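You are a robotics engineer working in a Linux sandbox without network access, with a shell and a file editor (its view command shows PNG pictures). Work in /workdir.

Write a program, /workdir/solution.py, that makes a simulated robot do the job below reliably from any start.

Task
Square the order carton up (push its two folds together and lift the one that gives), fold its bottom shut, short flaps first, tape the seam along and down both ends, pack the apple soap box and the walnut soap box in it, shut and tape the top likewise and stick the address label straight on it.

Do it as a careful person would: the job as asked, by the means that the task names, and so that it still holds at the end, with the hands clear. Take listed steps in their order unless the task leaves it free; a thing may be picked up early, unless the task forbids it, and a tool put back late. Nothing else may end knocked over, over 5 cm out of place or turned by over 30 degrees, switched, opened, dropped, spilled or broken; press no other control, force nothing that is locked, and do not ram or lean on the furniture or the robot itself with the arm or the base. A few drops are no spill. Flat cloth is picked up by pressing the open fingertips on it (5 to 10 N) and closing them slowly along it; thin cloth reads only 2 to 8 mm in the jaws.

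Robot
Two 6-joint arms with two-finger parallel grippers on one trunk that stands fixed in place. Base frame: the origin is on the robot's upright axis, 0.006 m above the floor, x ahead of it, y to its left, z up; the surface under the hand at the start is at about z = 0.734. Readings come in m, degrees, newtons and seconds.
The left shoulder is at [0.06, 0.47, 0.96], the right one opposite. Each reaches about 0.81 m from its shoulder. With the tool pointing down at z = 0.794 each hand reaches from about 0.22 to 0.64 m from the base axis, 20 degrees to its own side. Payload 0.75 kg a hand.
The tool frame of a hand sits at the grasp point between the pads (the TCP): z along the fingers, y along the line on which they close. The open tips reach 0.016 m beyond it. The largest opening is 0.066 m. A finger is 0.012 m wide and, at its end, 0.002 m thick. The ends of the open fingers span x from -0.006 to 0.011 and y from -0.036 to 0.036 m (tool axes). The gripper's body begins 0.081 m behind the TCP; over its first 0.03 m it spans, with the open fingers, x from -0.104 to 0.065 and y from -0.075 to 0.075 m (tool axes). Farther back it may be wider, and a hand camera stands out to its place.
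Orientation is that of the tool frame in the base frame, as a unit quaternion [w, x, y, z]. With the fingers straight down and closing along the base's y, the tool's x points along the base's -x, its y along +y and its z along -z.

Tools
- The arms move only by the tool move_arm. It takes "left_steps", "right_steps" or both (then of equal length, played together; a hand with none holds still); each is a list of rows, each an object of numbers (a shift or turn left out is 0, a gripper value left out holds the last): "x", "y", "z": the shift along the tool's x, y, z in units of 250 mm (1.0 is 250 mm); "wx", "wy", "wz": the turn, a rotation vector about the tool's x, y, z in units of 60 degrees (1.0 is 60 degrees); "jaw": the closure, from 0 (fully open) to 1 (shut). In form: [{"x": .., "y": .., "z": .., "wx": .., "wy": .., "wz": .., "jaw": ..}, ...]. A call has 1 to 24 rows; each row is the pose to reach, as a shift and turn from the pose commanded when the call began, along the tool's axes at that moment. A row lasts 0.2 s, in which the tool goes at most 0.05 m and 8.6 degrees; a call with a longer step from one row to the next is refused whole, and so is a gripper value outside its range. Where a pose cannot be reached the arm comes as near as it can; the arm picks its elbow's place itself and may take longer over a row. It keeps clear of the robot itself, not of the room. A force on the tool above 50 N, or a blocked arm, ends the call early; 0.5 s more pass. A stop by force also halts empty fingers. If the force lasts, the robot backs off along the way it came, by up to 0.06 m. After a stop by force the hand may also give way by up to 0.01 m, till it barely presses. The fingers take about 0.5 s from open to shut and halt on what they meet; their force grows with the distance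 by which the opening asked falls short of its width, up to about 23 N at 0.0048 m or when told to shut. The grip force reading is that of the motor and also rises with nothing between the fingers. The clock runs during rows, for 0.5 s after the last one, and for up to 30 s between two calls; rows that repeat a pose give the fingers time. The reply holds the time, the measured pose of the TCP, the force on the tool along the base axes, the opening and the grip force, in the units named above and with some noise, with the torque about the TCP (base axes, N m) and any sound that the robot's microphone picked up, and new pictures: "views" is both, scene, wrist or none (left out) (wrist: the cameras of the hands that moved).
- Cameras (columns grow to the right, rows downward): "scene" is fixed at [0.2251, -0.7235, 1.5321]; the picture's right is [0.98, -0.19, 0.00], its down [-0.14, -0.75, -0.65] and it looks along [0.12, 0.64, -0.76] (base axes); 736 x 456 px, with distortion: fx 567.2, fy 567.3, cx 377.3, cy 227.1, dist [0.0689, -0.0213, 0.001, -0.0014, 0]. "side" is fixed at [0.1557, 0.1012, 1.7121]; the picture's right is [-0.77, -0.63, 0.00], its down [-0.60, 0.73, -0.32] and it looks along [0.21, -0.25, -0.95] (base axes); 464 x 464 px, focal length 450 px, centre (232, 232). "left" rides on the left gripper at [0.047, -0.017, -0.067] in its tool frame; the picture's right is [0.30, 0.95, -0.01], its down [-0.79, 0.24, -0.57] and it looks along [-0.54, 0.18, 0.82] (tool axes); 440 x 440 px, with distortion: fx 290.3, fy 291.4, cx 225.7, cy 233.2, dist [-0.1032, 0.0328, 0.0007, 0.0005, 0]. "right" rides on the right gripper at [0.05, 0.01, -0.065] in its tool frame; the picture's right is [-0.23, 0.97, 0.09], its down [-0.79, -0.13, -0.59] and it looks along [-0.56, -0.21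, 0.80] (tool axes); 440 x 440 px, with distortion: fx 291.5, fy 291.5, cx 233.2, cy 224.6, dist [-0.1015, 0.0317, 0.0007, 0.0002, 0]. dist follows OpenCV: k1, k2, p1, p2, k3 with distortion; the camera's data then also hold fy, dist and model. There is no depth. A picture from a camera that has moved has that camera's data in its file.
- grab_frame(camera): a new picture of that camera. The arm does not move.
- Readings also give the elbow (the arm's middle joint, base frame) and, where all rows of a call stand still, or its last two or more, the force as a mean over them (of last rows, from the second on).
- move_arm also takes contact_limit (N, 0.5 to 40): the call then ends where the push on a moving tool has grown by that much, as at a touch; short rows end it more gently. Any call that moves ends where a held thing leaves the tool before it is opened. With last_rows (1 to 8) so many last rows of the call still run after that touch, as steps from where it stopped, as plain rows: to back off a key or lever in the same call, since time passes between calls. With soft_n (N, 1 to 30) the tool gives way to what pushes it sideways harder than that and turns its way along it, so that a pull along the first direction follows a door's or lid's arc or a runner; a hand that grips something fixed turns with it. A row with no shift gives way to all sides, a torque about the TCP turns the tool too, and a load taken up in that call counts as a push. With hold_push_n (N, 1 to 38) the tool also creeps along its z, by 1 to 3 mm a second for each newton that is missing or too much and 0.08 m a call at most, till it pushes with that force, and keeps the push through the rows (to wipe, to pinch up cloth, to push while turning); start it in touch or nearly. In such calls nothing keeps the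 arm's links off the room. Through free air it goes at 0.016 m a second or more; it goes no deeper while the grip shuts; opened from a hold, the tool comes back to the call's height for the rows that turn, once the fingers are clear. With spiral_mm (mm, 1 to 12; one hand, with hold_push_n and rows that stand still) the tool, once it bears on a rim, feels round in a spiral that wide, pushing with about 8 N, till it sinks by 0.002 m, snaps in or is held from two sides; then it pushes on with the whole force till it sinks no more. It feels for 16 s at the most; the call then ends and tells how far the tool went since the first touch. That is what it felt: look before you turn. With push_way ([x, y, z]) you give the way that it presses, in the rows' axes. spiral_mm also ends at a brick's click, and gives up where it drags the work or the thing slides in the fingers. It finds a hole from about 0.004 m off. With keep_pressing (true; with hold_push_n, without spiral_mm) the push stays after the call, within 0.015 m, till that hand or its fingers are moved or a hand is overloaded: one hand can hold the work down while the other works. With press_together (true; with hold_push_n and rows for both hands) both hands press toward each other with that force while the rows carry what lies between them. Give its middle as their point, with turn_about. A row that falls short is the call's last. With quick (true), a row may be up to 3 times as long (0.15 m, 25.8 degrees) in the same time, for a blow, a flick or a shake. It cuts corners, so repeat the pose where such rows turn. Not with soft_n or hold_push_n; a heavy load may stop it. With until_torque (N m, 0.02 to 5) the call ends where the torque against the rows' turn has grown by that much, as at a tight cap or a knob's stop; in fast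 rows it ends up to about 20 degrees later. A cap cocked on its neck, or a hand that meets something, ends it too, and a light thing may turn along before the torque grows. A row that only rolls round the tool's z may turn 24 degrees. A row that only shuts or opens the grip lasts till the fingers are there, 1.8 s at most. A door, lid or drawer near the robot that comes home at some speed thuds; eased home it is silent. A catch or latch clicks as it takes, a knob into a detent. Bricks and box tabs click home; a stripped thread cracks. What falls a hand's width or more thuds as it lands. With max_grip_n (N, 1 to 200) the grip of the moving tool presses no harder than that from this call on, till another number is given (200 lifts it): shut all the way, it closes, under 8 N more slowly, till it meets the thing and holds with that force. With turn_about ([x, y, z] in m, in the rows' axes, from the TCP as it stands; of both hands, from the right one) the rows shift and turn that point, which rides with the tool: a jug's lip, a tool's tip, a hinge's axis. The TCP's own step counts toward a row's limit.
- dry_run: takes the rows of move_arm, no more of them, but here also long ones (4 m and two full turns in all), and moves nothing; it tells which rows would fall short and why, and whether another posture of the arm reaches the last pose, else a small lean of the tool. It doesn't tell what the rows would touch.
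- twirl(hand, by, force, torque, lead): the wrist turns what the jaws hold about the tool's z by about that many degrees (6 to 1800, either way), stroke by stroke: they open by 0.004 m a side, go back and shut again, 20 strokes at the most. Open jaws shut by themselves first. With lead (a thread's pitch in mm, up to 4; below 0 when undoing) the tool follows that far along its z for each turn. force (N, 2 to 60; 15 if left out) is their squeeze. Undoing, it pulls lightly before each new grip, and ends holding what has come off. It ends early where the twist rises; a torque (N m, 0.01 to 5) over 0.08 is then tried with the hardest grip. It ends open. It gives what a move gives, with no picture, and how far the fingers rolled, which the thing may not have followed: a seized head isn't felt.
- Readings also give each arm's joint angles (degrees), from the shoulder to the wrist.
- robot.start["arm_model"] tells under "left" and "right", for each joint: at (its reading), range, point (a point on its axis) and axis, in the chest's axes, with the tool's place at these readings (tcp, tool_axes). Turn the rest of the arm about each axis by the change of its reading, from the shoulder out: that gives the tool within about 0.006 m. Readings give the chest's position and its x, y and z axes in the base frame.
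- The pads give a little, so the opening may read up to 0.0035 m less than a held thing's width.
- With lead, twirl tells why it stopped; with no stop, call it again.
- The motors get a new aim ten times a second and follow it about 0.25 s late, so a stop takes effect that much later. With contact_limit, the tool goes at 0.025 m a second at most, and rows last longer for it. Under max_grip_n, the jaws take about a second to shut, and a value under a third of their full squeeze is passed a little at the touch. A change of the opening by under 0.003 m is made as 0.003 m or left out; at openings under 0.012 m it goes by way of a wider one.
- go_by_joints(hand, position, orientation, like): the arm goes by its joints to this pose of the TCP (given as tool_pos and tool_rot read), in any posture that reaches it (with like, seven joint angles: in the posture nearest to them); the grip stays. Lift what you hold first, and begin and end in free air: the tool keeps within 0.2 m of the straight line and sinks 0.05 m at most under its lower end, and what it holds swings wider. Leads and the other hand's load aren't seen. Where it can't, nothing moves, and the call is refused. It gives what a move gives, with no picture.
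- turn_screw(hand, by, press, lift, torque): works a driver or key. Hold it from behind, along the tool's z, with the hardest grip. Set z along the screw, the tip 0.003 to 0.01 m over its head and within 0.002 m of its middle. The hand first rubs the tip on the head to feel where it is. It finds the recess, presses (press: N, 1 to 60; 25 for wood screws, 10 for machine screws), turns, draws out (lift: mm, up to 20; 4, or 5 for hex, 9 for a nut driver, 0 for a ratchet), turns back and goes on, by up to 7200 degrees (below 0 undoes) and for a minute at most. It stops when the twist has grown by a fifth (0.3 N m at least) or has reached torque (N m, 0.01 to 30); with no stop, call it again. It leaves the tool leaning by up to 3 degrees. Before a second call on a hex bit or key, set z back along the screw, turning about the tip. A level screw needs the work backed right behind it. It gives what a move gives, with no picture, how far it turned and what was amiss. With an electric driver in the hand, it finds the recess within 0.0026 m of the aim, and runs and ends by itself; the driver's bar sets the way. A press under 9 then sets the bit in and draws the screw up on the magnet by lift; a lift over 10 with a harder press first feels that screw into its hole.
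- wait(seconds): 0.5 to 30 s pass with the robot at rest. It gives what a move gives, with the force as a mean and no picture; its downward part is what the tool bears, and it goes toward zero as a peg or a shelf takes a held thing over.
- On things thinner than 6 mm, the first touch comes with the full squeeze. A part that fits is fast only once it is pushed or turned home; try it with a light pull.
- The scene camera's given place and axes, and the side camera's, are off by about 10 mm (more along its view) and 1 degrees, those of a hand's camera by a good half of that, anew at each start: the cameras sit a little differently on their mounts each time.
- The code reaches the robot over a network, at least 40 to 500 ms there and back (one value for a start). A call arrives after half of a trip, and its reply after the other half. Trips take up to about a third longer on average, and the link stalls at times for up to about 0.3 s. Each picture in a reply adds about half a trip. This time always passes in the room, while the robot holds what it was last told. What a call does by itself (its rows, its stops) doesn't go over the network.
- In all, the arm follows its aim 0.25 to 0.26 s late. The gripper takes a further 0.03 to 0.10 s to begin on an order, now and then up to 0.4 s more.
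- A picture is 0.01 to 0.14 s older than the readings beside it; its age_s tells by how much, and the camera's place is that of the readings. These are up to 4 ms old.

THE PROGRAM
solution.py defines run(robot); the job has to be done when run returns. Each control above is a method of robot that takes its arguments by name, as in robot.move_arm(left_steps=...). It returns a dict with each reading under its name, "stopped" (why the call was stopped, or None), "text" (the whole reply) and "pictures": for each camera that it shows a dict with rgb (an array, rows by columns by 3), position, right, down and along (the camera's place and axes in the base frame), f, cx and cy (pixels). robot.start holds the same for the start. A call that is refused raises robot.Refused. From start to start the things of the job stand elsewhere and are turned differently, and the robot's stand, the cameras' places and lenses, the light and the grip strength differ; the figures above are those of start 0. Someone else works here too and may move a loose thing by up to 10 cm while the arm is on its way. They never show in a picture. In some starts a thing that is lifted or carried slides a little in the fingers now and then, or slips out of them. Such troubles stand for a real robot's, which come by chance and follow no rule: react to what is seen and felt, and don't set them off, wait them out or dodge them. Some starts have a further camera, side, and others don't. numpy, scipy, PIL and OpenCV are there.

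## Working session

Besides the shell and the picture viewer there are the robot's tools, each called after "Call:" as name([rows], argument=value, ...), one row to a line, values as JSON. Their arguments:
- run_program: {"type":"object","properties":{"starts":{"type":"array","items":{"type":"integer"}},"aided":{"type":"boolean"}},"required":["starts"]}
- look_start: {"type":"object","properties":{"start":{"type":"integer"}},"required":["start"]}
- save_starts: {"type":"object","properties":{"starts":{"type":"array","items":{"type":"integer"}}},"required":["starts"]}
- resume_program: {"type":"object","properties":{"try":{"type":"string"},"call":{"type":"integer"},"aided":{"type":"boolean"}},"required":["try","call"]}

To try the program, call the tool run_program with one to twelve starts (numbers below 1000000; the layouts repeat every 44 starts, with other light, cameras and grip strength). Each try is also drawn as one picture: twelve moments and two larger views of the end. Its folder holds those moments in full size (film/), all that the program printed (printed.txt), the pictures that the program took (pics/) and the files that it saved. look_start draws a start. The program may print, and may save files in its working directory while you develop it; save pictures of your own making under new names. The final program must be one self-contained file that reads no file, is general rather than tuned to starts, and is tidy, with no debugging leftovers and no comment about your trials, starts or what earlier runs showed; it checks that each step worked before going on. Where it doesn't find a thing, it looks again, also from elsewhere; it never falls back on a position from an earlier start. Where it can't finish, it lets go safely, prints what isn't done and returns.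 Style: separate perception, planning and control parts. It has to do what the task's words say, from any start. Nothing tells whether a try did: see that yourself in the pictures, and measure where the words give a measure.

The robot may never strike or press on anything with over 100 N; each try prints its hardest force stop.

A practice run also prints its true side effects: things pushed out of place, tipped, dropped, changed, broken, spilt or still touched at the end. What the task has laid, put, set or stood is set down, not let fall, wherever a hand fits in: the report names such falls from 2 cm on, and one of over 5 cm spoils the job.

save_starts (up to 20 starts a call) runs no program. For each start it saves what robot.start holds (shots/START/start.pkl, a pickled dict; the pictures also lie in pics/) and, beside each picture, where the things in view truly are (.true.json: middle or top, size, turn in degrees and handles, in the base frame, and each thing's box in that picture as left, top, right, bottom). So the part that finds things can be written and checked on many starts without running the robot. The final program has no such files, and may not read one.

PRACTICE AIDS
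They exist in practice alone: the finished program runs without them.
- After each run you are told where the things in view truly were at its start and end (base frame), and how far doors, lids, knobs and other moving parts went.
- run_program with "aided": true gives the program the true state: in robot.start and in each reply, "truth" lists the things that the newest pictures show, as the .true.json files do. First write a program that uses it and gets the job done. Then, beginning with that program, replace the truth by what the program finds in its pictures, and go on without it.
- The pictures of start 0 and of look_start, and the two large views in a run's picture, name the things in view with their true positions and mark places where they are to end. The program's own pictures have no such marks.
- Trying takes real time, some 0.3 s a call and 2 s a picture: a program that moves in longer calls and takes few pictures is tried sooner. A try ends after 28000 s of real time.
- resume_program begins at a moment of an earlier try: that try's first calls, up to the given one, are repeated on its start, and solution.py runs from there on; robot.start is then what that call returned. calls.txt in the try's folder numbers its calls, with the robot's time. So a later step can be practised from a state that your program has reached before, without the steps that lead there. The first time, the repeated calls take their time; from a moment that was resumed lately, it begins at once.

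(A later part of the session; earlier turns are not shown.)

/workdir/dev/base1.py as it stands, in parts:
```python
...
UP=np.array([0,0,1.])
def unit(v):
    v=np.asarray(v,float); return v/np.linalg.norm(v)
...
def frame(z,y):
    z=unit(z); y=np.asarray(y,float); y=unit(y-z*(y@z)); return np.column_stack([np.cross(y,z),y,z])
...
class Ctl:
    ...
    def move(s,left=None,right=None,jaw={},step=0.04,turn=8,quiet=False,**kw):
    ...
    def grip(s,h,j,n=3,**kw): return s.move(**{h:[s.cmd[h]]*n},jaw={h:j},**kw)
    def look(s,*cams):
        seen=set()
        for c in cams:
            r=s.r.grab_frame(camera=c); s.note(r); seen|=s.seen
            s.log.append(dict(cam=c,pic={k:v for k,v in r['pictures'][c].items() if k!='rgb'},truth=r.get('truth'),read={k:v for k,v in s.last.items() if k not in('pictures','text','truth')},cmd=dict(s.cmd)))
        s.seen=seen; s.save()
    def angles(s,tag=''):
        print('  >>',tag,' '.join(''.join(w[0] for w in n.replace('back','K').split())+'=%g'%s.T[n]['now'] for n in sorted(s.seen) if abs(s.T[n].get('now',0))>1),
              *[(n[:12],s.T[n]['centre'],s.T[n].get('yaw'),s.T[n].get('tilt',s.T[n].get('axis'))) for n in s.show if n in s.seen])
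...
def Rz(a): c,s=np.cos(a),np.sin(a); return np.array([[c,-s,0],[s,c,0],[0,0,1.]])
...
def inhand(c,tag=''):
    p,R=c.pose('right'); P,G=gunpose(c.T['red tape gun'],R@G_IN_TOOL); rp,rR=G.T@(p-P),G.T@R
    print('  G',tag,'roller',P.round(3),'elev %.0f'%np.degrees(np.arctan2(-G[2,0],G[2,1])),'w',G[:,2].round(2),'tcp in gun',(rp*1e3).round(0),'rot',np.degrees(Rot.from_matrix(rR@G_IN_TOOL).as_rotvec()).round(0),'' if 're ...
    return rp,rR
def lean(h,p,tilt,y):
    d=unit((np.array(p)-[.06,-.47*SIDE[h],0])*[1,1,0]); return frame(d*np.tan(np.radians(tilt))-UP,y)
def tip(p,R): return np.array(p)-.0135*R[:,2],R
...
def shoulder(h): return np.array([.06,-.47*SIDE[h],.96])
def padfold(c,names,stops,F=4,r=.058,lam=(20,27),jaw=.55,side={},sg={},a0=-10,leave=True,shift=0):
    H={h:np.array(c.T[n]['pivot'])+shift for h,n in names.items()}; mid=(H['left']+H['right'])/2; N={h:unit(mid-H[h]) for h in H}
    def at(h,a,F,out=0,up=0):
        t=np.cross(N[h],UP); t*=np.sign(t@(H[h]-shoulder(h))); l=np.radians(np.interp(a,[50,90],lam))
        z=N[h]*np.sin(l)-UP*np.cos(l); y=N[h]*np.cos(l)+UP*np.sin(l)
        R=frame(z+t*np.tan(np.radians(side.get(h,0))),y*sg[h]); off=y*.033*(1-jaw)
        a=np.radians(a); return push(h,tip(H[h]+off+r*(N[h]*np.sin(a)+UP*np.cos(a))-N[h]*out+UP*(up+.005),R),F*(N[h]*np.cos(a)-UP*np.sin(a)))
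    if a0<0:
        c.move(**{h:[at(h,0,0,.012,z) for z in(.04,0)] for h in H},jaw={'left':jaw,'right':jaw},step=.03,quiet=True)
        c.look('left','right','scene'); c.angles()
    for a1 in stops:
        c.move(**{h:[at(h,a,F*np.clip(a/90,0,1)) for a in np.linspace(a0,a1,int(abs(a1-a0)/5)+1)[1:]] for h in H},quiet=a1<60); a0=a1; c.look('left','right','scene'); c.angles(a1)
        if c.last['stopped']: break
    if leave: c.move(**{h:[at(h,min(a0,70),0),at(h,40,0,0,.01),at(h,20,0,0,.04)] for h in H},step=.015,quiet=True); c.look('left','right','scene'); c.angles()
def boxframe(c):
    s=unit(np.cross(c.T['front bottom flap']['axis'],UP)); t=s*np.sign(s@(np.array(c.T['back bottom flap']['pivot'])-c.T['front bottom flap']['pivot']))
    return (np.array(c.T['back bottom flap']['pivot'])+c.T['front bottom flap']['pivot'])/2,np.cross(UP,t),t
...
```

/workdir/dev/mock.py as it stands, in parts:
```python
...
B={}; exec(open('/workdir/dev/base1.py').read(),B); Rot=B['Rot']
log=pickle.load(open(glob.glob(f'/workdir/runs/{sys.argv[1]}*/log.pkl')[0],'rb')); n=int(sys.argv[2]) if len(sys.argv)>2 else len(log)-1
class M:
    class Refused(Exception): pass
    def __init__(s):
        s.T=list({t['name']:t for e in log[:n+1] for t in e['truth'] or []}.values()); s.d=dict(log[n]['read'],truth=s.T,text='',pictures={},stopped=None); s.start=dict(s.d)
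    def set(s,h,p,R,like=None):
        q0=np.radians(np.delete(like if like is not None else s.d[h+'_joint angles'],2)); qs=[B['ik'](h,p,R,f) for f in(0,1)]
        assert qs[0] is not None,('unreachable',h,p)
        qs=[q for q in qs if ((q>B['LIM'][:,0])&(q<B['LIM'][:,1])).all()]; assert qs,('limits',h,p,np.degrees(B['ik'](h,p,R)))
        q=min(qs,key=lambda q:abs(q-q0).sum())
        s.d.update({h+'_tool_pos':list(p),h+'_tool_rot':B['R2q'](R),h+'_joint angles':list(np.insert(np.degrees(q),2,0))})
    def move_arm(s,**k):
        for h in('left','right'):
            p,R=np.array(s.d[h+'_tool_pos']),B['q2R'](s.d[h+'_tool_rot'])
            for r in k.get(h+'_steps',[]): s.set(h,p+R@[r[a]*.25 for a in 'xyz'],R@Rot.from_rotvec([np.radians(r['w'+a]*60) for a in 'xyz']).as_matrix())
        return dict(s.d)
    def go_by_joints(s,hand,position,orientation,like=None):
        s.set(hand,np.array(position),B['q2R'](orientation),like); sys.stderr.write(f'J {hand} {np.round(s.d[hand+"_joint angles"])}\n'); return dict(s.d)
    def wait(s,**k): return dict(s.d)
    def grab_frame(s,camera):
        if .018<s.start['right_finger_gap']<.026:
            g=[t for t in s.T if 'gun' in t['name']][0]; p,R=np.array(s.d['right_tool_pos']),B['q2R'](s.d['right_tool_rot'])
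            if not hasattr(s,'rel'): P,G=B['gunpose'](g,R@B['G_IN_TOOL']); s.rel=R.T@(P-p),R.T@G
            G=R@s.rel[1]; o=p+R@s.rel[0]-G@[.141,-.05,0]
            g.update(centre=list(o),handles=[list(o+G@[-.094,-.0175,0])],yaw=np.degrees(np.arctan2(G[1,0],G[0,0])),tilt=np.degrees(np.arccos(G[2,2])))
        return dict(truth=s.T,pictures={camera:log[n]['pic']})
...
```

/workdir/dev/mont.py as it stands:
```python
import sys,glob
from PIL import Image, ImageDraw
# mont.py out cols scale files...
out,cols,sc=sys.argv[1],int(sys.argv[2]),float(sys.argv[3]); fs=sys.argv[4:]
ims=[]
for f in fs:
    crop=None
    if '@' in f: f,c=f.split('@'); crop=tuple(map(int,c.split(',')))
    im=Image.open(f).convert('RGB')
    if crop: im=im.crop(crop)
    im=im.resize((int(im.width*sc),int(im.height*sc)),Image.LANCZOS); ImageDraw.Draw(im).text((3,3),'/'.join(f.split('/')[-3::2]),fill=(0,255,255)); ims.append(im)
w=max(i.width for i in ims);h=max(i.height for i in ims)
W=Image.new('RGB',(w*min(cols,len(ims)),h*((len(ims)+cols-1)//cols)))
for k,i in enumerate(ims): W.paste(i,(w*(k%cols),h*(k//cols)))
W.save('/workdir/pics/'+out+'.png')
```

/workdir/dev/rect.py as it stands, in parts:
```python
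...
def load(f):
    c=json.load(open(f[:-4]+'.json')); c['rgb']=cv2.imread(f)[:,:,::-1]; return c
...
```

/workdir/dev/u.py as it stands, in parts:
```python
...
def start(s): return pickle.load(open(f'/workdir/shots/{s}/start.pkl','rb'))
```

View /workdir/pics/m.png

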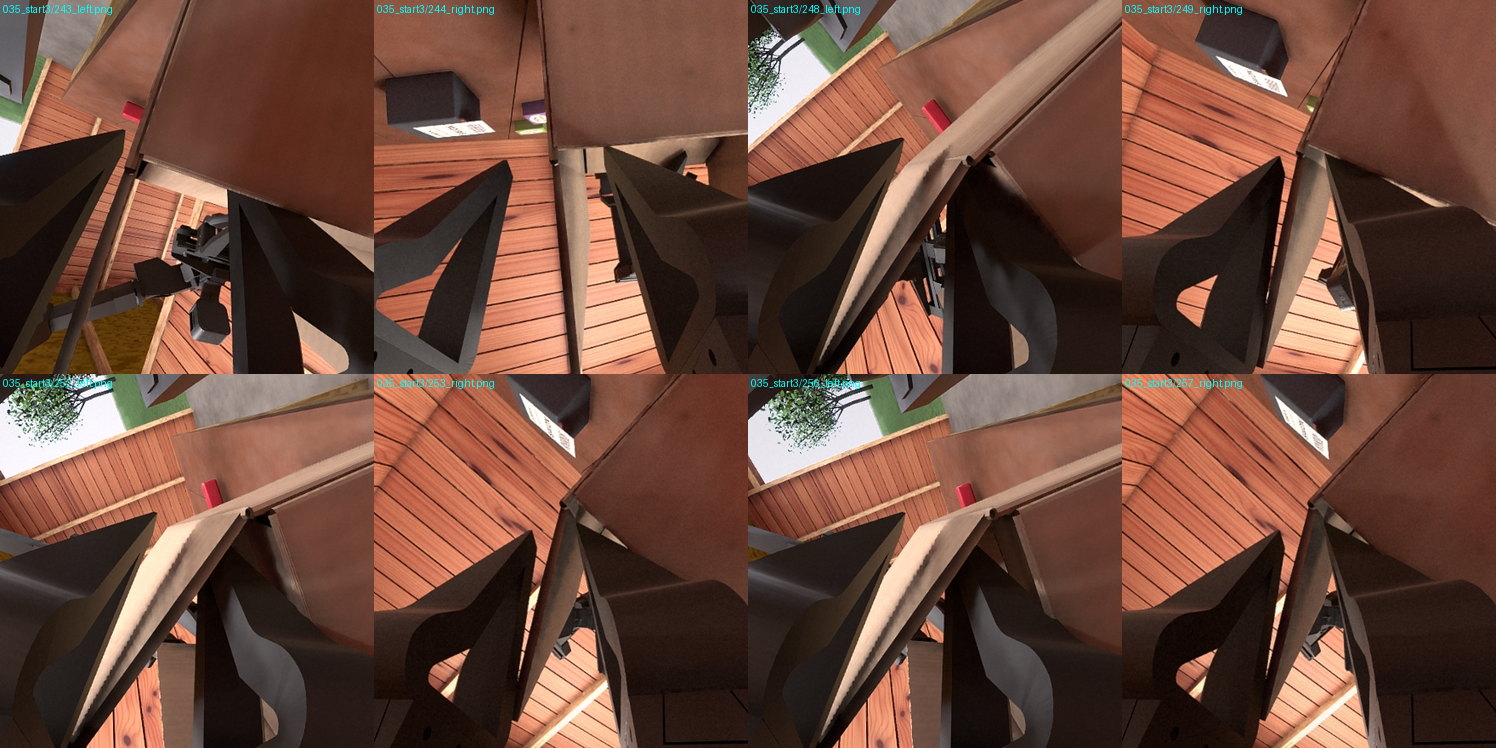

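```bash
cd /workdir
cat dev/base1.py - > solution.py <<'E'
def run(robot):
    c=Ctl(robot); zt=.737; c.show=[]; c.look('left','right','scene')
    o,s,t=boxframe(c); E=dict(left=1,right=-1)
    def at(h,ins,z,l=3): return tip(o+s*E[h]*(.112-ins)+UP*z,frame(-s*E[h]*np.tan(np.radians(l))-UP,s))
    c.move(**{h:at(h,.04,.04,10) for h in E},jaw=dict(left=1,right=1),quiet=True)
    for ins,z in((.04,-.033),(.026,-.033),(.014,-.033)):
        c.move(**{h:at(h,ins,z) for h in E},step=.01); c.look('left','right','scene'); c.angles(ins)
    robot.wait(seconds=3)
    c.move(**{h:[at(h,.04,-.03),at(h,.04,.02),at(h,.03,.11,27)] for h in E},step=.01,quiet=True); c.look('left','right','scene'); c.angles('rest')
    c.move(left=[([.28,.02,1.05],None),([.42,.0,1.05],lean('left',[.42,0,0],45,[1,0,0]))],right=[([.36,-.3,1.07],None),([.26,-.25,1.07],frame(-UP,[1,.4,0]))],quiet=True)
    if min(c.T[n+' bottom flap']['now'] for n in E)>84:
        padfold(c,dict(left='back bottom flap',right='front bottom flap'),(25,50,70,90),side=dict(left=45),sg=dict(left=-1,right=1),shift=s*.03,jaw=.5,r=.05,lam=(25,38))
E
python3 dev/mock.py 033 7 2>&1| tail -8 | cut -c1-200
```

```text
                                        ~~~~~~~~^^^^^
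  File "/workdir/solution.py", line 193, in run
    c.move(**{h:[at(h,.04,-.03),at(h,.04,.02),at(h,.03,.11,27)] for h in E},step=.01,quiet=True); c.look('left','right','scene'); c.angles('rest')
    ~~~~~~^^^^^^^^^^^^^^^^^^^^^^^^^^^^^^^^^^^^^^^^^^^^^^^^^^^^^^^^^^^^^^^^^^^^^^^^^^^^^^^^^^^^^^
  File "/workdir/solution.py", line 54, in move
    if qs[0] is None: raise RuntimeError(f'{h} out of reach at {k}/{N} {p}')
                      ^^^^^^^^^^^^^^^^^^^^^^^^^^^^^^^^^^^^^^^^^^^^^^^^^^^^^^
RuntimeError: left out of reach at 4/18 [ 0.3076 -0.0732  0.9151]
```

```bash
cd /workdir && sed -i 's/def at(h,ins,z,l=3): return/def at(h,ins,z,l=4): return/; s/at(h,.04,-.03),at(h,.04,.02),/at(h,.04,-.03,6),at(h,.04,.02,14),/; s/at(h,.04,.04,10)/at(h,.04,.04,14)/' solution.py; python3 dev/mock.py 033 7 2>&1| tail -3 | cut -c1-200
```

```text
mock ok
```

Call:
resume_program(try="033_start3", call=183, aided=true)

```text
start 3: the program ran to its end; ended at 284 s after 46 calls; force stops 0; side effects: order box back bottom is still touched; order box front bottom is still touched; picture: runs/036_start3/film.png
truly, at the start (base frame, m): order carton middle [0.403, -0.085, 0.739], turned -82.0 degrees; apple soap box middle [0.366, 0.352, 0.752], turned -157.0 degrees; order carton inside top [0.359, -0.091, 0.816], turned -82.0 degrees; walnut soap box middle [0.364, 0.217, 0.752], turned 119.0 degrees; address label middle [0.533, 0.14, 0.813], turned -75.0 degrees; order carton left bottom flap middle [0.314, -0.062, 0.746], turned to 0.0 degrees (shut 90.0, open 0.0); order carton left wall middle [0.398, -0.05, 0.746], turned to 2.0 degrees (shut 90.0, open 0.0); order carton front bottom flap middle [0.316, -0.098, 0.739], turned to 0.0 degrees (shut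 90.0, open 0.0); order carton left top flap middle [0.482, -0.038, 0.746], turned to 0.0 degrees (shut 90.0, open 0.0); order carton front top flap middle [0.491, -0.072, 0.739], turned to 0.0 degrees (shut 90.0, open 0.0); order carton back bottom flap middle [0.337, -0.246, 0.748], turned to 0.0 degrees (shut 90.0, open 0.0); order carton back wall middle [0.425, -0.233, 0.748], turned to 178.0 degrees (shut 90.0, open 0.0); label feeder middle [0.558, 0.146, 0.775], turned -75.0 degrees; order carton right bottom flap middle [0.346, -0.28, 0.742], turned to -0.0 degrees (shut 90.0, open 0.0); order carton right wall middle [0.43, -0.268, 0.742], turned to 2.0 degrees (shut 90.0, open 0.0); order carton back top flap middle [0.513, -0.22, 0.748], turned to 0.0 degrees (shut 90.0, open 0.0)
truly, at the end (base frame, m): order carton middle [0.248, -0.17, 0.864], turned -62.0 degrees; apple soap box middle [0.366, 0.352, 0.752], turned -157.0 degrees; order carton inside top [0.316, -0.134, 0.909], turned -62.0 degrees; walnut soap box middle [0.364, 0.233, 0.752], turned 117.0 degrees; address label middle [0.533, 0.14, 0.813], turned -75.0 degrees; order carton front bottom flap middle [0.276, -0.155, 0.935], turned to 57.0 degrees (shut 90.0, open 0.0); order carton back bottom flap middle [0.386, -0.104, 0.953], turned to 1.9 degrees (shut 90.0, open 0.0); order carton left bottom flap middle [0.281, -0.072, 0.909], turned to 92.0 degrees (shut 90.0, open 0.0); order carton back wall middle [0.387, -0.103, 0.864], turned to 92.6 degrees (shut 90.0, open 0.0); order carton right bottom flap middle [0.354, -0.201, 0.912], turned to 88.3 degrees (shut 90.0, open 0.0); order carton right wall middle [0.37, -0.235, 0.864], turned to 87.4 degrees (shut 90.0, open 0.0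); order carton back top flap middle [0.388, -0.102, 0.775], turned to -2.3 degrees (shut 90.0, open 0.0); order carton front top flap middle [0.249, -0.169, 0.775], turned to 1.9 degrees (shut 90.0, open 0.0); order carton left top flap middle [0.265, -0.038, 0.779], turned to -0.0 degrees (shut 90.0, open 0.0); order carton right top flap middle [0.37, -0.235, 0.779], turned to 0.3 degrees (shut 90.0, open 0.0); label feeder middle [0.558, 0.146, 0.775], turned -75.0 degrees
truly, parts that move: order carton left bottom flap turns from 90 (shut) to 0 (open) degrees: 0 at the start, 0 to 154.1 on the way, 92 at the end; order carton left wall turns from 90 (shut) to 0 (open) degrees: 2 at the start, 2 to 92.5 on the way, 87.4 at the end; order carton front bottom flap turns from 90 (shut) to 0 (open) degrees: 0 at the start, -1.4 to 90.3 on the way, 57 at the end; order carton left top flap turns from 90 (shut) to 0 (open) degrees: 0 at the start, 0 to 0 on the way, -0 at the end; order carton front top flap turns from 90 (shut) to 0 (open) degrees: 0 at the start, -1.5 to 3.9 on the way, 1.9 at the end; order carton back bottom flap turns from 90 (shut) to 0 (open) degrees: 0 at the start, 0 to 11.6 on the way, 1.9 at the end; order carton back wall turns from 90 (shut) to 0 (open) degrees: 178 at the start, 87.5 to 178 on the way, 92.6 at the end; order carton right bottom flap turns from 90 (shut) to 0 (open) degrees: -0 at the start, -0 to 148.1 on the way, 88.3 at the end
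 l at [ 0.308 -0.07   0.89 ] err [-0.  3. -6.] [0.2 0.3 0.1] F [-4.2, 10.6, 1.1] gap 0.0 t 255.7  
 r at [ 0.368 -0.206  0.896] err [1. 0. 1.] [0.2 0.  0. ] F [0.8, 1.0, 5.2] gap 0.0 t 255.7  
  >> 0.04 Ktf=1.2 Kw=93.1 fbf=-1.4 lbf=139.7 lw=86.9 rbf=128.3 rw=86.9
 l at [ 0.302 -0.06   0.882] err [ -0.   0. -14.] [ 0.9  0.2 -0.1] F [7.7, -16.1, 5.3] gap 0.0 t 257.0  
 r at [ 0.366 -0.209  0.893] err [-7. 10. -3.] [0.1 0.5 0.9] F [1.0, 6.5, 2.1] gap 0.0 t 257.0  
  >> 0.026 Kw=92.6 fbf=-1.4 lbf=152.4 lw=87.3 rbf=141.5 rw=87.4
 l at [ 0.298 -0.052  0.882] err [  1.  -3. -13.] [ 0.5  0.1 -0.2] F [9.6, -19.3, 2.7] gap 0.0 t 258.3  
 r at [ 0.364 -0.212  0.89 ] err [-15.  17.  -6.] [0.1 1.3 2.5] F [1.9, 12.3, 0.7] gap 0.0 t 258.3  
  >> 0.014 Kw=87.5 fbf=-1.4 lbf=154 lw=92.5 rbf=148.1 rw=92.5
  >> rest Kw=90.1 fbf=-1.4 lbf=92.1 lw=89.9 rbf=88.3 rw=89.9
  >>  Kw=90.1 fbf=-1.4 lbf=92.1 lw=89.9 rbf=88.3 rw=89.9
  >> 25 Kbf=5 Ktf=3.5 Kw=92.6 fbf=13.2 ftf=-1.5 lbf=92 lw=87.4 rbf=88.3 rw=87.4
  >> 50 Kbf=7.5 Ktf=-1.1 Kw=92.6 fbf=51 ftf=3.3 lbf=92 rbf=88.3 rw=87.4
 l at [ 0.366 -0.072  0.962] err [40. 16. 18.] [-1.8 -2.2  4.1] F [5.2, 7.6, 16.8] gap 0.0332 t 278.9  
 r at [ 0.293 -0.115  0.951] err [-6.  1. -1.] [-0.3  0.9  0.3] F [-4.5, -2.0, 9.2] gap 0.0335 t 278.9  
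  >> 70 Kbf=11.6 Ktf=-1.7 Kw=92.6 fbf=78.9 ftf=3.9 lbf=92 rbf=88.5 rw=87.4
 l at [ 0.377 -0.068  0.96 ] err [46. 17. 36.] [-3.  -2.8  4.4] F [0.8, 17.3, 22.0] gap 0.0344 t 280.9  
 r at [ 0.296 -0.111  0.944] err [-1.  6. 11.] [ 0.9 -0.4  0.4] F [-5.6, -4.1, 20.5] gap 0.0325 t 280.9  
  >> 90 Kbf=7.3 Ktf=3.5 Kw=92.6 fbf=90.3 ftf=-1.3 lbf=92 rbf=90 rw=87.4
TEXT stopped in row 5 (left hand): the held thing left the tool; the commanded pose is now the measured one
 l at [ 0.358 -0.073  0.961] err [0. 0. 0.] [0. 0. 0.] F [-0.3, 2.4, -0.5] gap 0.0329 t 283.5 stopped in row 5 (left hand): the held thing left the tool; the commanded pose is now the measured one 
 r at [ 0.284 -0.12   0.968] err [0. 0. 0.] [0. 0. 0.] F [0.3, 1.1, 0.8] gap 0.0329 t 283.5 stopped in row 5 (left hand): the held thing left the tool; the commanded pose is now the measured one 
  >>  Kbf=1.9 Ktf=-2.3 Kw=92.6 fbf=57 ftf=1.9 lbf=92 rbf=88.3 rw=87.4
```

```bash
cd /workdir
ls runs/020_start5; sed -n 186,212p runs/036_start3/calls.txt | tr '\n' ';'; ls /workdir
```

```text
calls.txt
film
film.png
log.pkl
pics
printed.txt
solution.py
186 252.4 s grab_frame;187 253.5 s move_arm;188 255.7 s move_arm;189 255.7 s grab_frame;190 255.8 s grab_frame;191 256.0 s grab_frame;192 257.0 s move_arm;193 257.1 s grab_frame;194 257.2 s grab_frame;195 257.3 s grab_frame;196 258.3 s move_arm;197 258.4 s grab_frame;198 258.5 s grab_frame;199 258.6 s grab_frame;200 262.2 s wait;201 266.2 s move_arm;202 266.3 s grab_frame;203 266.4 s grab_frame;204 266.6 s grab_frame;205 270.7 s move_arm;206 272.9 s move_arm;207 273.0 s grab_frame;208 273.1 s grab_frame;209 273.2 s grab_frame;210 275.2 s move_arm;211 275.3 s grab_frame;212 275.4 s grab_frame;NOTES.md
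dev
pics
runs
shots
solution.py
start0
```

```bash
cd /workdir && python3 dev/mont.py m 2 1.0 runs/020_start5/film/*.png 2>/dev/null; ls runs/020_start5/film; python3 dev/mont.py m 3 0.7 $(ls runs/020_start5/film/*.png | head -12 | awk 'NR%2==0')
```

```text
00_20s.png
01_25s.png
02_37s.png
03_43s.png
04_55s.png
05_58s.png
06_74s.png
07_81s.png
08_95s.png
09_103s.png
10_117s.png
11_118s.png
```

View /workdir/pics/m.png

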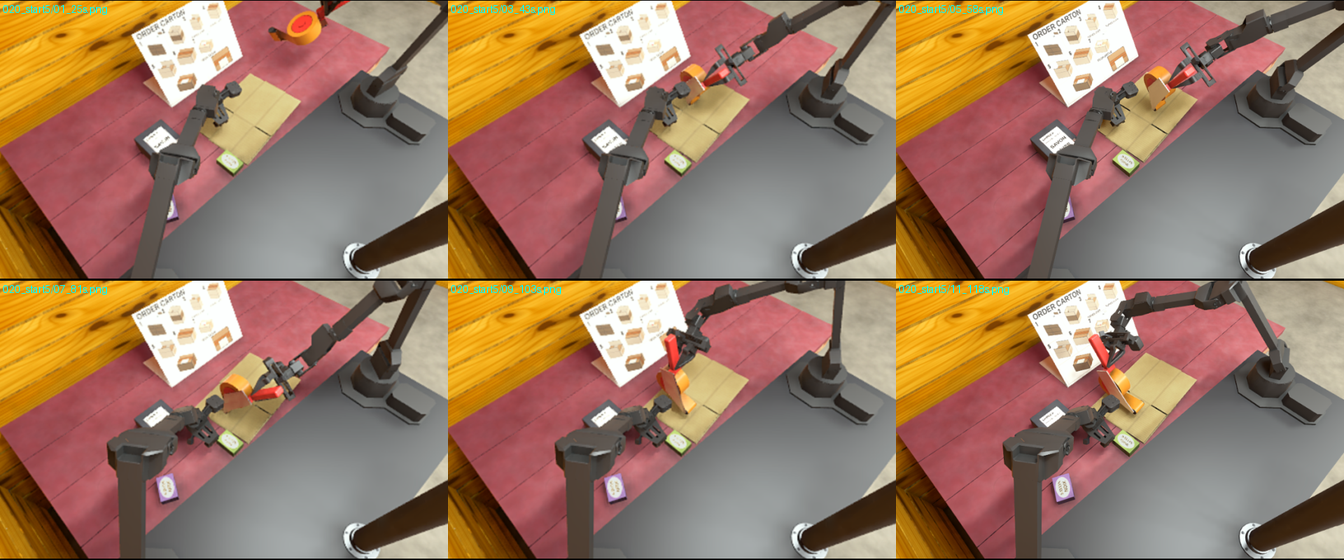

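```bash
cd /workdir && sed -n '/^def run/,$p' runs/016_start5/solution.py;  sed -n '/^def run/,$p' runs/020_start5/solution.py; grep " G " runs/016_start5/printed.txt runs/019_start5/printed.txt | head -12 | cut -c1-200; ls -t pics | head -30 | tr '\n' ' '
```

```text
def run(robot):
    c=Ctl(robot); c.show=['red tape gun','order carton']; D=frame(-UP,[0,1,0])
    c.move(right=([.36,-.5,1.0],D)); c.look('right','scene'); c.angles()
    g=c.T['red tape gun']; a=np.radians(g['yaw']); G=Rz(a); u,v=G[:,0],G[:,1]; o=np.array(g['centre']); zt=g['foot_top_z'][0]
    p=o-.05*u-.0175*v-UP*.002; R=frame(-UP,v); roller=o+.141*u-.05*v
    c.move(right=[(p+UP*.08,R)]); c.look('right'); c.move(right=(p,R),step=.02); c.look('right'); c.grip('right',1); c.look('right'); c.angles()
    print(robot.wait(seconds=1)['right_wrist_force'])
    c.move(right=(p+UP*.03,R),step=.005); c.look('right'); c.angles()
    c.move(right=(p+UP*.28,R),step=.02); c.look('right','scene'); c.angles(); print(c.last['right_ft_torque'])
    rp,rR=G.T@(p-roller),G.T@R
    def gun(P,deg):
        Gq=rot([1,0,0],deg)@np.column_stack([[0,-1,0],[0,0,1],[-1,0,0]]); return np.array(P)+Gq@rp,Gq@rR
    k=np.array(c.T['back wall']['centre']); P=np.array([k[0],k[1]-.06,zt+.012+.0125])
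    c.move(left=([k[0],k[1]+.28,zt+.15],frame([0,-.4,-1],[1,0,0])))
    c.joints('right',*gun(P+UP*.08,60)); c.look('right','left','scene','side'); c.angles()
    c.move(right=gun(P+UP*.02,60),step=.01); c.look('left'); c.angles()
    c.save()
def run(robot):
    c=Ctl(robot); c.show=['order carton']; c.look('right','scene'); rp,rR=inhand(c); zt=.734
    Y=rot(UP,8); ex=Y[:,0]
    def gun(P,deg):
        Gq=Y@rot([0,1,0],deg)@np.column_stack([[1,0,0],[0,0,1],[0,-1,0]]); return np.array(P)+Gq@rp,Gq@rR
    k=np.array(c.T['left wall']['centre']); P=np.array([k[0],k[1],zt+.010+.0125])+ex*.005
    RL=frame([.0,-.45,-1],[1,0,0])
    c.move(left=[(c.cmd['left'][0]+UP*.08,None),([k[0]-.01,k[1]+.14,zt+.07],RL)],quiet=True)
    for el in (60,48,100,122):
        c.move(right=gun(P+UP*.04,el),quiet=True); c.look('right'); rp,rR=inhand(c)
        c.move(right=gun(P-UP*.016,el),step=.003); c.look('left'); inhand(c)
        c.move(right=gun(P-UP*.016-ex*.04,el),step=.003,quiet=True)
        c.move(right=gun(P+UP*.035-ex*.04,el),step=.005,quiet=True); c.look('left'); c.angles()
    c.save()
runs/019_start5/printed.txt:  G  roller [ 0.485 -0.419  0.926] elev 91 w [0.31 0.45 0.84] tcp in gun [-188.   33.    1.] rot [  3. -33.  -0.] 
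runs/019_start5/printed.txt:  G  roller [ 0.425 -0.191  0.811] elev 61 w [ 0.02 -1.   -0.  ] tcp in gun [-195.   45.    7.] rot [  3. -35.  -2.] 
runs/019_start5/printed.txt:  G  roller [ 0.425 -0.196  0.771] elev 62 w [ 0.02 -1.   -0.  ] tcp in gun [-193.   45.    8.] rot [  4. -35.  -2.] 
runs/019_start5/printed.txt:  G  roller [ 0.432 -0.197  0.76 ] elev 61 w [-0. -1.  0.] tcp in gun [-192.   45.    8.] rot [  3. -36.  -2.] 
runs/019_start5/printed.txt:  G  roller [ 0.439 -0.196  0.759] elev 59 w [-0. -1.  0.] tcp in gun [-191.   45.    9.] rot [  3. -36.  -2.] 
runs/019_start5/printed.txt:  G  roller [ 0.443 -0.194  0.759] elev 58 w [ 0.01 -1.    0.  ] tcp in gun [-191.   45.    9.] rot [  4. -36.  -2.] 
runs/019_start5/printed.txt:  G  roller [ 0.423 -0.194  0.759] elev 56 w [ 0.02 -1.   -0.  ] tcp in gun [-190.   45.    9.] rot [  2. -36.  -4.] 
runs/019_start5/printed.txt:  G  roller [ 0.393 -0.194  0.759] elev 56 w [ 0.02 -1.   -0.  ] tcp in gun [-189.   45.    8.] rot [  2. -36.  -4.] 
runs/019_start5/printed.txt:  G  roller [ 0.363 -0.194  0.759] elev 56 w [ 0.03 -1.    0.  ] tcp in gun [-189.   44.    8.] rot [  3. -36.  -4.] 
runs/019_start5/printed.txt:  G  roller [ 0.337 -0.204  0.762] elev 62 w [ 0.   -1.    0.02] tcp in gun [-192.   44.    7.] rot [  4. -36.  -3.] 
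runs/019_start5/printed.txt:  G  roller [ 0.339 -0.205  0.791] elev 62 w [-0.01 -1.    0.02] tcp in gun [-193.   42.    6.] rot [  3. -36.  -3.] 
m.png r.png leaf.png gun.png hand.png a.png b.png m1.png m0.png 
```

View /workdir/pics/gun.png

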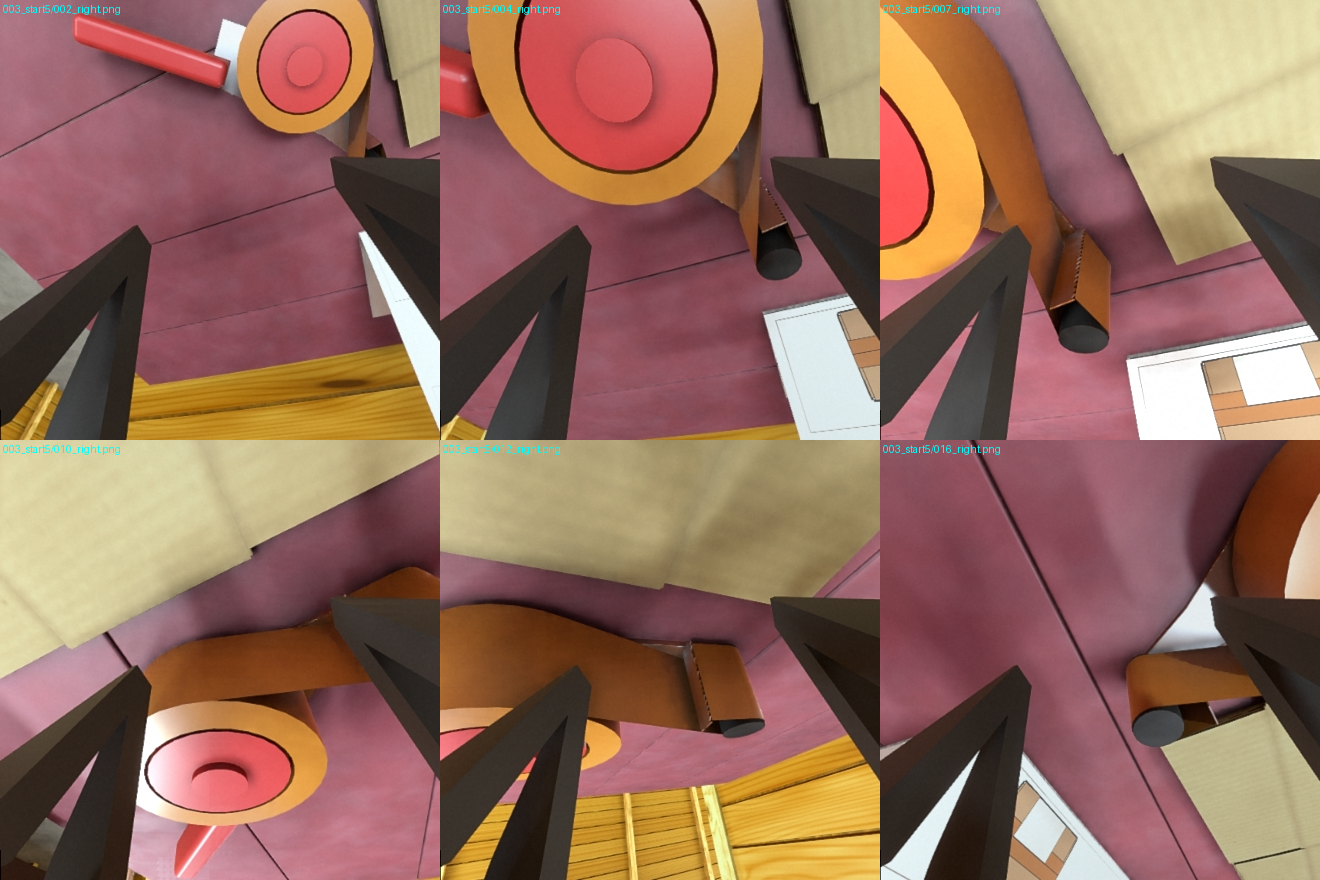

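View /workdir/pics/r.png

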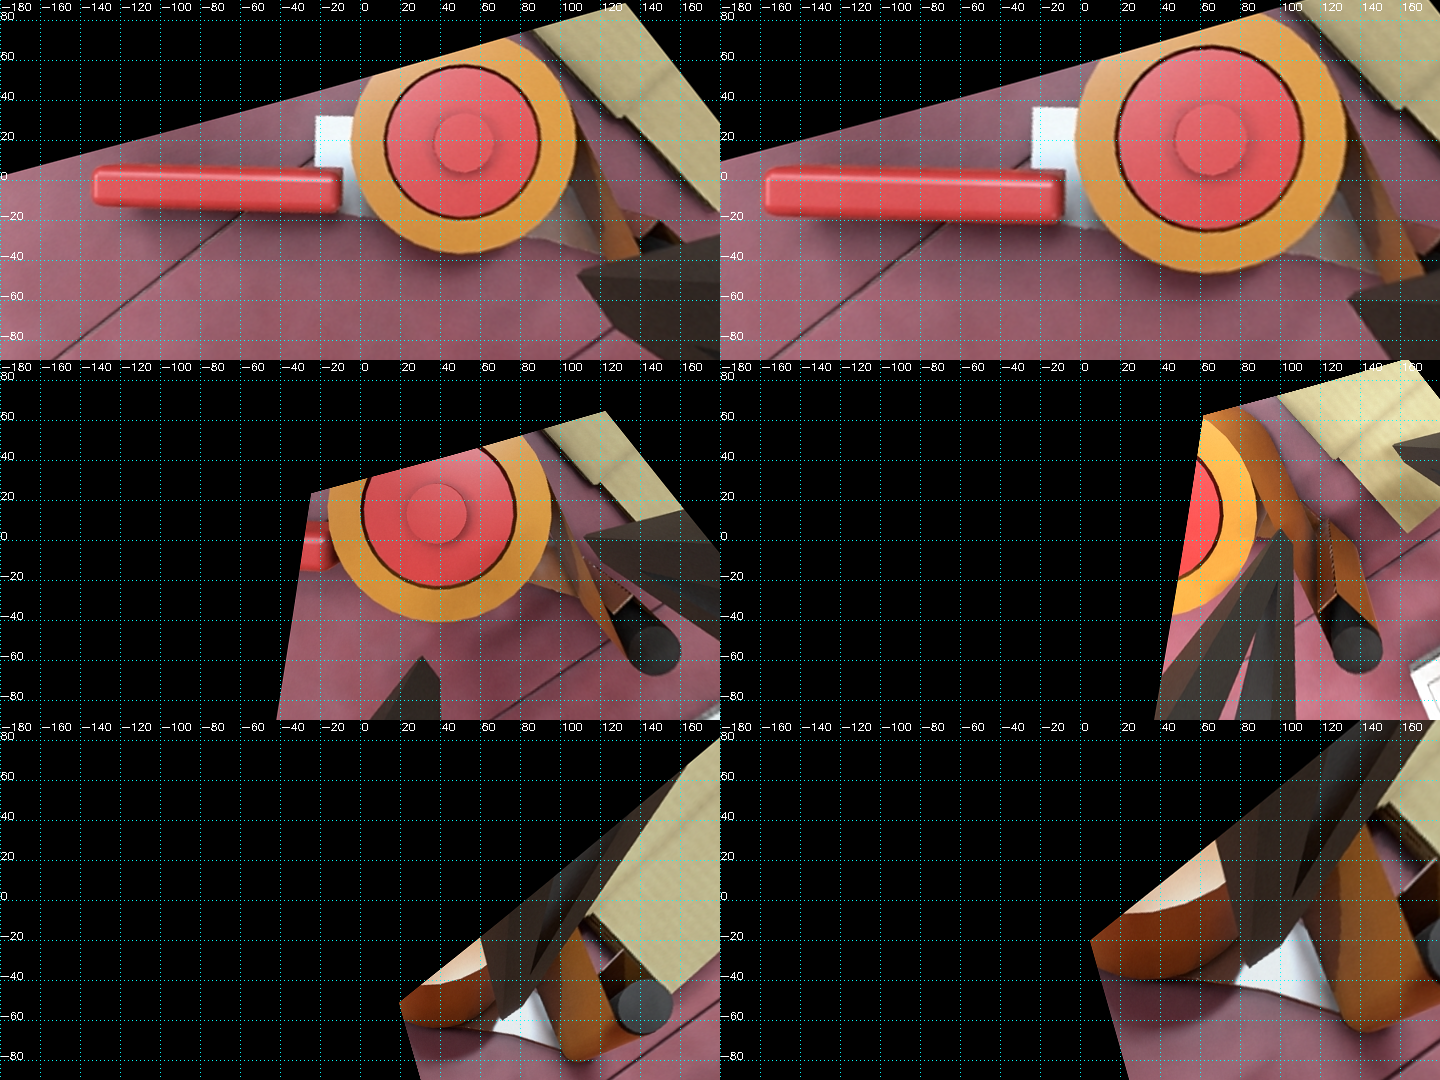

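```bash
cd /workdir && python3 - <<'E'
s=open('dev/base1.py').read()
s=s.replace("H={h:np.array(c.T[n]['pivot'])+shift for h,n in names.items()}; mid=(H['left']+H['right'])/2; N={h:unit(mid-H[h]) for h in H}","H={h:np.array(c.T[n]['pivot']) for h,n in names.items()}; mid=(H['left']+H['right'])/2; N={h:unit(mid-H[h]) for h in H}; H={h:H[h]+shift.get(h,0) for h in H}").replace("leave=True,shift=0)","leave=True,shift={})")
open('dev/base1.py','w').write(s)
E
cat dev/base1.py - > solution.py <<'E'
def run(robot):
    c=Ctl(robot); zt=.737; c.show=[]; c.look('left','right','scene')
    o,s,t=boxframe(c)
    c.move(left=[([.28,.04,1.08],None),([.40,.03,1.08],lean('left',[.42,0,0],45,[1,0,0]))],right=[([.36,-.3,1.08],None),([.26,-.25,1.08],frame(-UP,[1,.4,0]))],quiet=True)
    padfold(c,dict(left='back bottom flap',right='front bottom flap'),(45,88),side=dict(left=38,right=-15),sg=dict(left=-1,right=1),shift=dict(left=s*.05+UP*.008,right=-s*.04),jaw=0,r=.055,lam=(20,25),leave=False)
    robot.wait(seconds=4); o,s,t=boxframe(c)
    R=frame(-s*.75-UP,t); P=o+s*.05
    c.move(left=[tip(P+UP*.004,R),tip(P-UP*.008,R)],jaw=dict(left=.3),turn=4,step=.004)
    c.move(right=(c.cmd['right'][0]+UP*.1-s*.04,None),step=.02,quiet=True); c.look('left','right','scene'); c.angles('held')
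    D=frame(-UP,[0,1,0]); c.move(right=([.38,-.5,1.04],D),quiet=True); c.look('right','scene')
    g=c.T['red tape gun']; G=Rz(np.radians(g['yaw'])); u,v=G[:,0],G[:,1]; p=np.array(g['centre'])-.05*u-.0175*v-UP*.002; R=frame(-UP,v)
    c.move(right=[(p+UP*.08,R)],quiet=True); c.move(right=(p,R),step=.02,quiet=True); c.grip('right',1,quiet=True)
    c.move(right=(p+UP*.12+u*.03,R),step=.01,quiet=True); c.move(right=(p+UP*.32-u*.1,R),step=.02); c.look('right','scene'); rp,rR=inhand(c)
    def gun(P,e):
        e=np.radians(e); Gq=np.column_stack([-s*np.cos(e)-UP*np.sin(e),-s*np.sin(e)+UP*np.cos(e),-t]); return np.array(P)+Gq@rp,Gq@rR
    c.move(right=gun(o-s*.19-UP*.02,95)); c.look('left','right','scene'); inhand(c); c.angles()
E
python3 dev/mock.py 036 14 2>&1| tail -8 | cut -c1-200
```

```text
Traceback (most recent call last):
  File "/workdir/dev/mock.py", line 33, in <module>
    with contextlib.redirect_stdout(o): S["run"](M())
                                        ~~~~~~~~^^^^^
  File "/workdir/solution.py", line 195, in run
    g=c.T['red tape gun']; G=Rz(np.radians(g['yaw'])); u,v=G[:,0],G[:,1]; p=np.array(g['centre'])-.05*u-.0175*v-UP*.002; R=frame(-UP,v)
      ~~~^^^^^^^^^^^^^^^^
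KeyError: 'red tape gun'
```

```bash
cd /workdir && python3 - <<'E'
s=open('dev/mock.py').read()
s=s.replace("for e in log[:n+1] for t","for e in other+log[:n+1] for t").replace("class M:","st=glob.glob(f'/workdir/runs/{sys.argv[1]}*')[0].split('_')[-1]; other=[e for f in sorted(glob.glob(f'/workdir/runs/*_{st}/log.pkl'))[::-1] for e in pickle.load(open(f,'rb'))[::-1]]\nclass M:")
s=s.replace("""        return dict(s.d)
    def go_by""","""        g=[t for t in s.T if 'gun' in t['name']]; p,R=np.array(s.d['right_tool_pos']),B['q2R'](s.d['right_tool_rot'])
        if g and k.get('right_steps',[{}])[0].get('jaw')==1 and np.linalg.norm(p-g[0]['centre'])<.08 and not hasattr(s,'rel'):
            A=(B['rot']([0,1,0],-35)@B['G_IN_TOOL']).T; s.rel=-A@[-.192,.044,.008],A; s.start['right_finger_gap']=.022
        return dict(s.d)
    def go_by""")
open('dev/mock.py','w').write(s)
E
python3 dev/mock.py 036 14 2>&1| tail -8 | cut -c1-200
```

```text
mock ok
```

Call:
resume_program(try="036_start3", call=201, aided=true)

```text
start 3: the program ran to its end; ended at 308 s after 36 calls; force stops 0; side effects: order box back is still touched; order box left bottom is still touched; order gun is still touched; order box back bottom is still touched; picture: runs/037_start3/film.png
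truly, at the start (base frame, m): order carton middle [0.403, -0.085, 0.739], turned -82.0 degrees; apple soap box middle [0.366, 0.352, 0.752], turned -157.0 degrees; order carton inside top [0.359, -0.091, 0.816], turned -82.0 degrees; walnut soap box middle [0.364, 0.217, 0.752], turned 119.0 degrees; address label middle [0.533, 0.14, 0.813], turned -75.0 degrees; order carton left bottom flap middle [0.314, -0.062, 0.746], turned to 0.0 degrees (shut 90.0, open 0.0); order carton left wall middle [0.398, -0.05, 0.746], turned to 2.0 degrees (shut 90.0, open 0.0); order carton front bottom flap middle [0.316, -0.098, 0.739], turned to 0.0 degrees (shut 90.0, open 0.0); order carton left top flap middle [0.482, -0.038, 0.746], turned to 0.0 degrees (shut 90.0, open 0.0); order carton front top flap middle [0.491, -0.072, 0.739], turned to 0.0 degrees (shut 90.0, open 0.0); order carton back bottom flap middle [0.337, -0.246, 0.748], turned to 0.0 degrees (shut 90.0, open 0.0); order carton back wall middle [0.425, -0.233, 0.748], turned to 178.0 degrees (shut 90.0, open 0.0); label feeder middle [0.558, 0.146, 0.775], turned -75.0 degrees; order carton right bottom flap middle [0.346, -0.28, 0.742], turned to -0.0 degrees (shut 90.0, open 0.0); order carton right wall middle [0.43, -0.268, 0.742], turned to 2.0 degrees (shut 90.0, open 0.0); order carton back top flap middle [0.513, -0.22, 0.748], turned to 0.0 degrees (shut 90.0, open 0.0)
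truly, at the end (base frame, m): order carton middle [0.245, -0.2, 0.864], turned -51.0 degrees; apple soap box middle [0.366, 0.352, 0.752], turned -157.0 degrees; order carton inside top [0.304, -0.152, 0.909], turned -51.0 degrees; walnut soap box middle [0.364, 0.233, 0.752], turned 117.0 degrees; address label middle [0.533, 0.14, 0.813], turned -75.0 degrees; order carton left bottom flap middle [0.258, -0.098, 0.905], turned to 97.8 degrees (shut 90.0, open 0.0); order carton back bottom flap middle [0.358, -0.116, 0.951], turned to 18.2 degrees (shut 90.0, open 0.0); red tape gun middle [0.459, -0.371, 1.021], turned 107.0 degrees; order carton back wall middle [0.368, -0.109, 0.865], turned to 92.5 degrees (shut 90.0, open 0.0); order carton left wall middle [0.236, -0.067, 0.864], turned to 87.5 degrees (shut 90.0, open 0.0); order carton front bottom flap middle [0.268, -0.181, 0.938], turned to 52.6 degrees (shut 90.0, open 0.0); order carton right bottom flap middle [0.353, -0.211, 0.913], turned to 88.3 degrees (shut 90.0, open 0.0); order carton back top flap middle [0.37, -0.108, 0.776], turned to -3.0 degrees (shut 90.0, open 0.0); order carton left top flap middle [0.237, -0.068, 0.779], turned to -0.0 degrees (shut 90.0, open 0.0); order carton right wall middle [0.377, -0.242, 0.865], turned to 87.5 degrees (shut 90.0, open 0.0); order carton front top flap middle [0.246, -0.2, 0.775], turned to 1.3 degrees (shut 90.0, open 0.0)
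truly, parts that move: order carton left bottom flap turns from 90 (shut) to 0 (open) degrees: 0 at the start, 0 to 154.1 on the way, 97.8 at the end; order carton left wall turns from 90 (shut) to 0 (open) degrees: 2 at the start, 2 to 92.5 on the way, 87.5 at the end; order carton front bottom flap turns from 90 (shut) to 0 (open) degrees: 0 at the start, -1.4 to 90.4 on the way, 52.6 at the end; order carton left top flap turns from 90 (shut) to 0 (open) degrees: 0 at the start, 0 to 0 on the way, -0 at the end; order carton front top flap turns from 90 (shut) to 0 (open) degrees: 0 at the start, -0.4 to 3.8 on the way, 1.3 at the end; order carton back bottom flap turns from 90 (shut) to 0 (open) degrees: 0 at the start, 0 to 32.7 on the way, 18.2 at the end; order carton back wall turns from 90 (shut) to 0 (open) degrees: 178 at the start, 87.5 to 178 on the way, 92.5 at the end; order carton right bottom flap turns from 90 (shut) to 0 (open) degrees: -0 at the start, -0 to 148.1 on the way, 88.3 at the end
  >>  Kw=90.1 fbf=-1.4 lbf=92.1 lw=89.9 rbf=88.3 rw=89.9
  >> 45 Kbf=10 Ktf=-2.8 Kw=92.6 fbf=47.9 ftf=3.8 lbf=92 rbf=88.3 rw=87.4
 l at [ 0.334 -0.068  0.971] err [33. 10. 30.] [-2.7 -2.3  2.9] F [3.3, 12.6, 28.0] gap 0.0651 t 278.5  
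 r at [ 0.347 -0.164  0.949] err [-1.  2.  9.] [ 0.1 -0.5  0.6] F [-4.8, -1.8, 21.2] gap 0.0648 t 278.5  
  >> 88 Kbf=32.6 Ktf=1.3 Kw=92.6 fbf=90.4 lbf=92 rbf=90.1 rw=87.4
 l at [ 0.34  -0.07   0.949] err [37. 11. 31.] [-2.2 -3.   2.2] F [1.3, 11.5, 26.9] gap 0.0468 t 286.2  
  >> held Kbf=18.2 Ktf=-3 Kw=92.5 fbf=52.7 ftf=1.3 lbf=97.8 lw=87.5 rbf=88.3 rw=87.5
 r at [ 0.363 -0.54   1.068] err [  3.   0. -16.] [ 0.7  2.7 -0.2] F [2.3, 0.2, -8.9] gap 0.0217 t 302.1  
  G  roller [ 0.559 -0.523  1.068] elev 11 w [ 0.01 -0.03  1.  ] tcp in gun [-195.   30.   -2.] rot [-1.  2. -3.] 
 r at [ 0.449 -0.339  1.072] err [  3.  -0. -14.] [-0.4  1.9  0.1] F [5.8, -0.1, -5.9] gap 0.0217 t 307.4  
  G  roller [ 0.429 -0.31   0.888] elev 97 w [-0.87 -0.5  -0.03] tcp in gun [-187.   11.   -9.] rot [ 1. -1. -1.] 
  >>  Kbf=18.2 Ktf=-3 Kw=92.5 fbf=52.6 ftf=1.3 lbf=97.8 lw=87.5 rbf=88.3 rw=87.5
```

```bash
cd /workdir && ls runs/037_start3/pics/*.png | tr '\n' ' ' | sed 's/runs.037_start3.pics.//g'; R=runs/037_start3/pics; python3 dev/mont.py m 3 1.0 $(ls $R/*left.png | sed -n 2,4p) $(ls $R/*scene.png | sed -n 2,4p | sed 's/$/@80,0,520,440/')
```

```text
249_left.png 250_right.png 251_scene.png 254_left.png 255_right.png 256_scene.png 258_left.png 259_right.png 260_scene.png 262_left.png 263_right.png 264_scene.png 268_left.png 269_right.png 270_scene.png 272_right.png 273_scene.png 279_right.png 280_scene.png 282_left.png 283_right.png 284_scene.png 
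```

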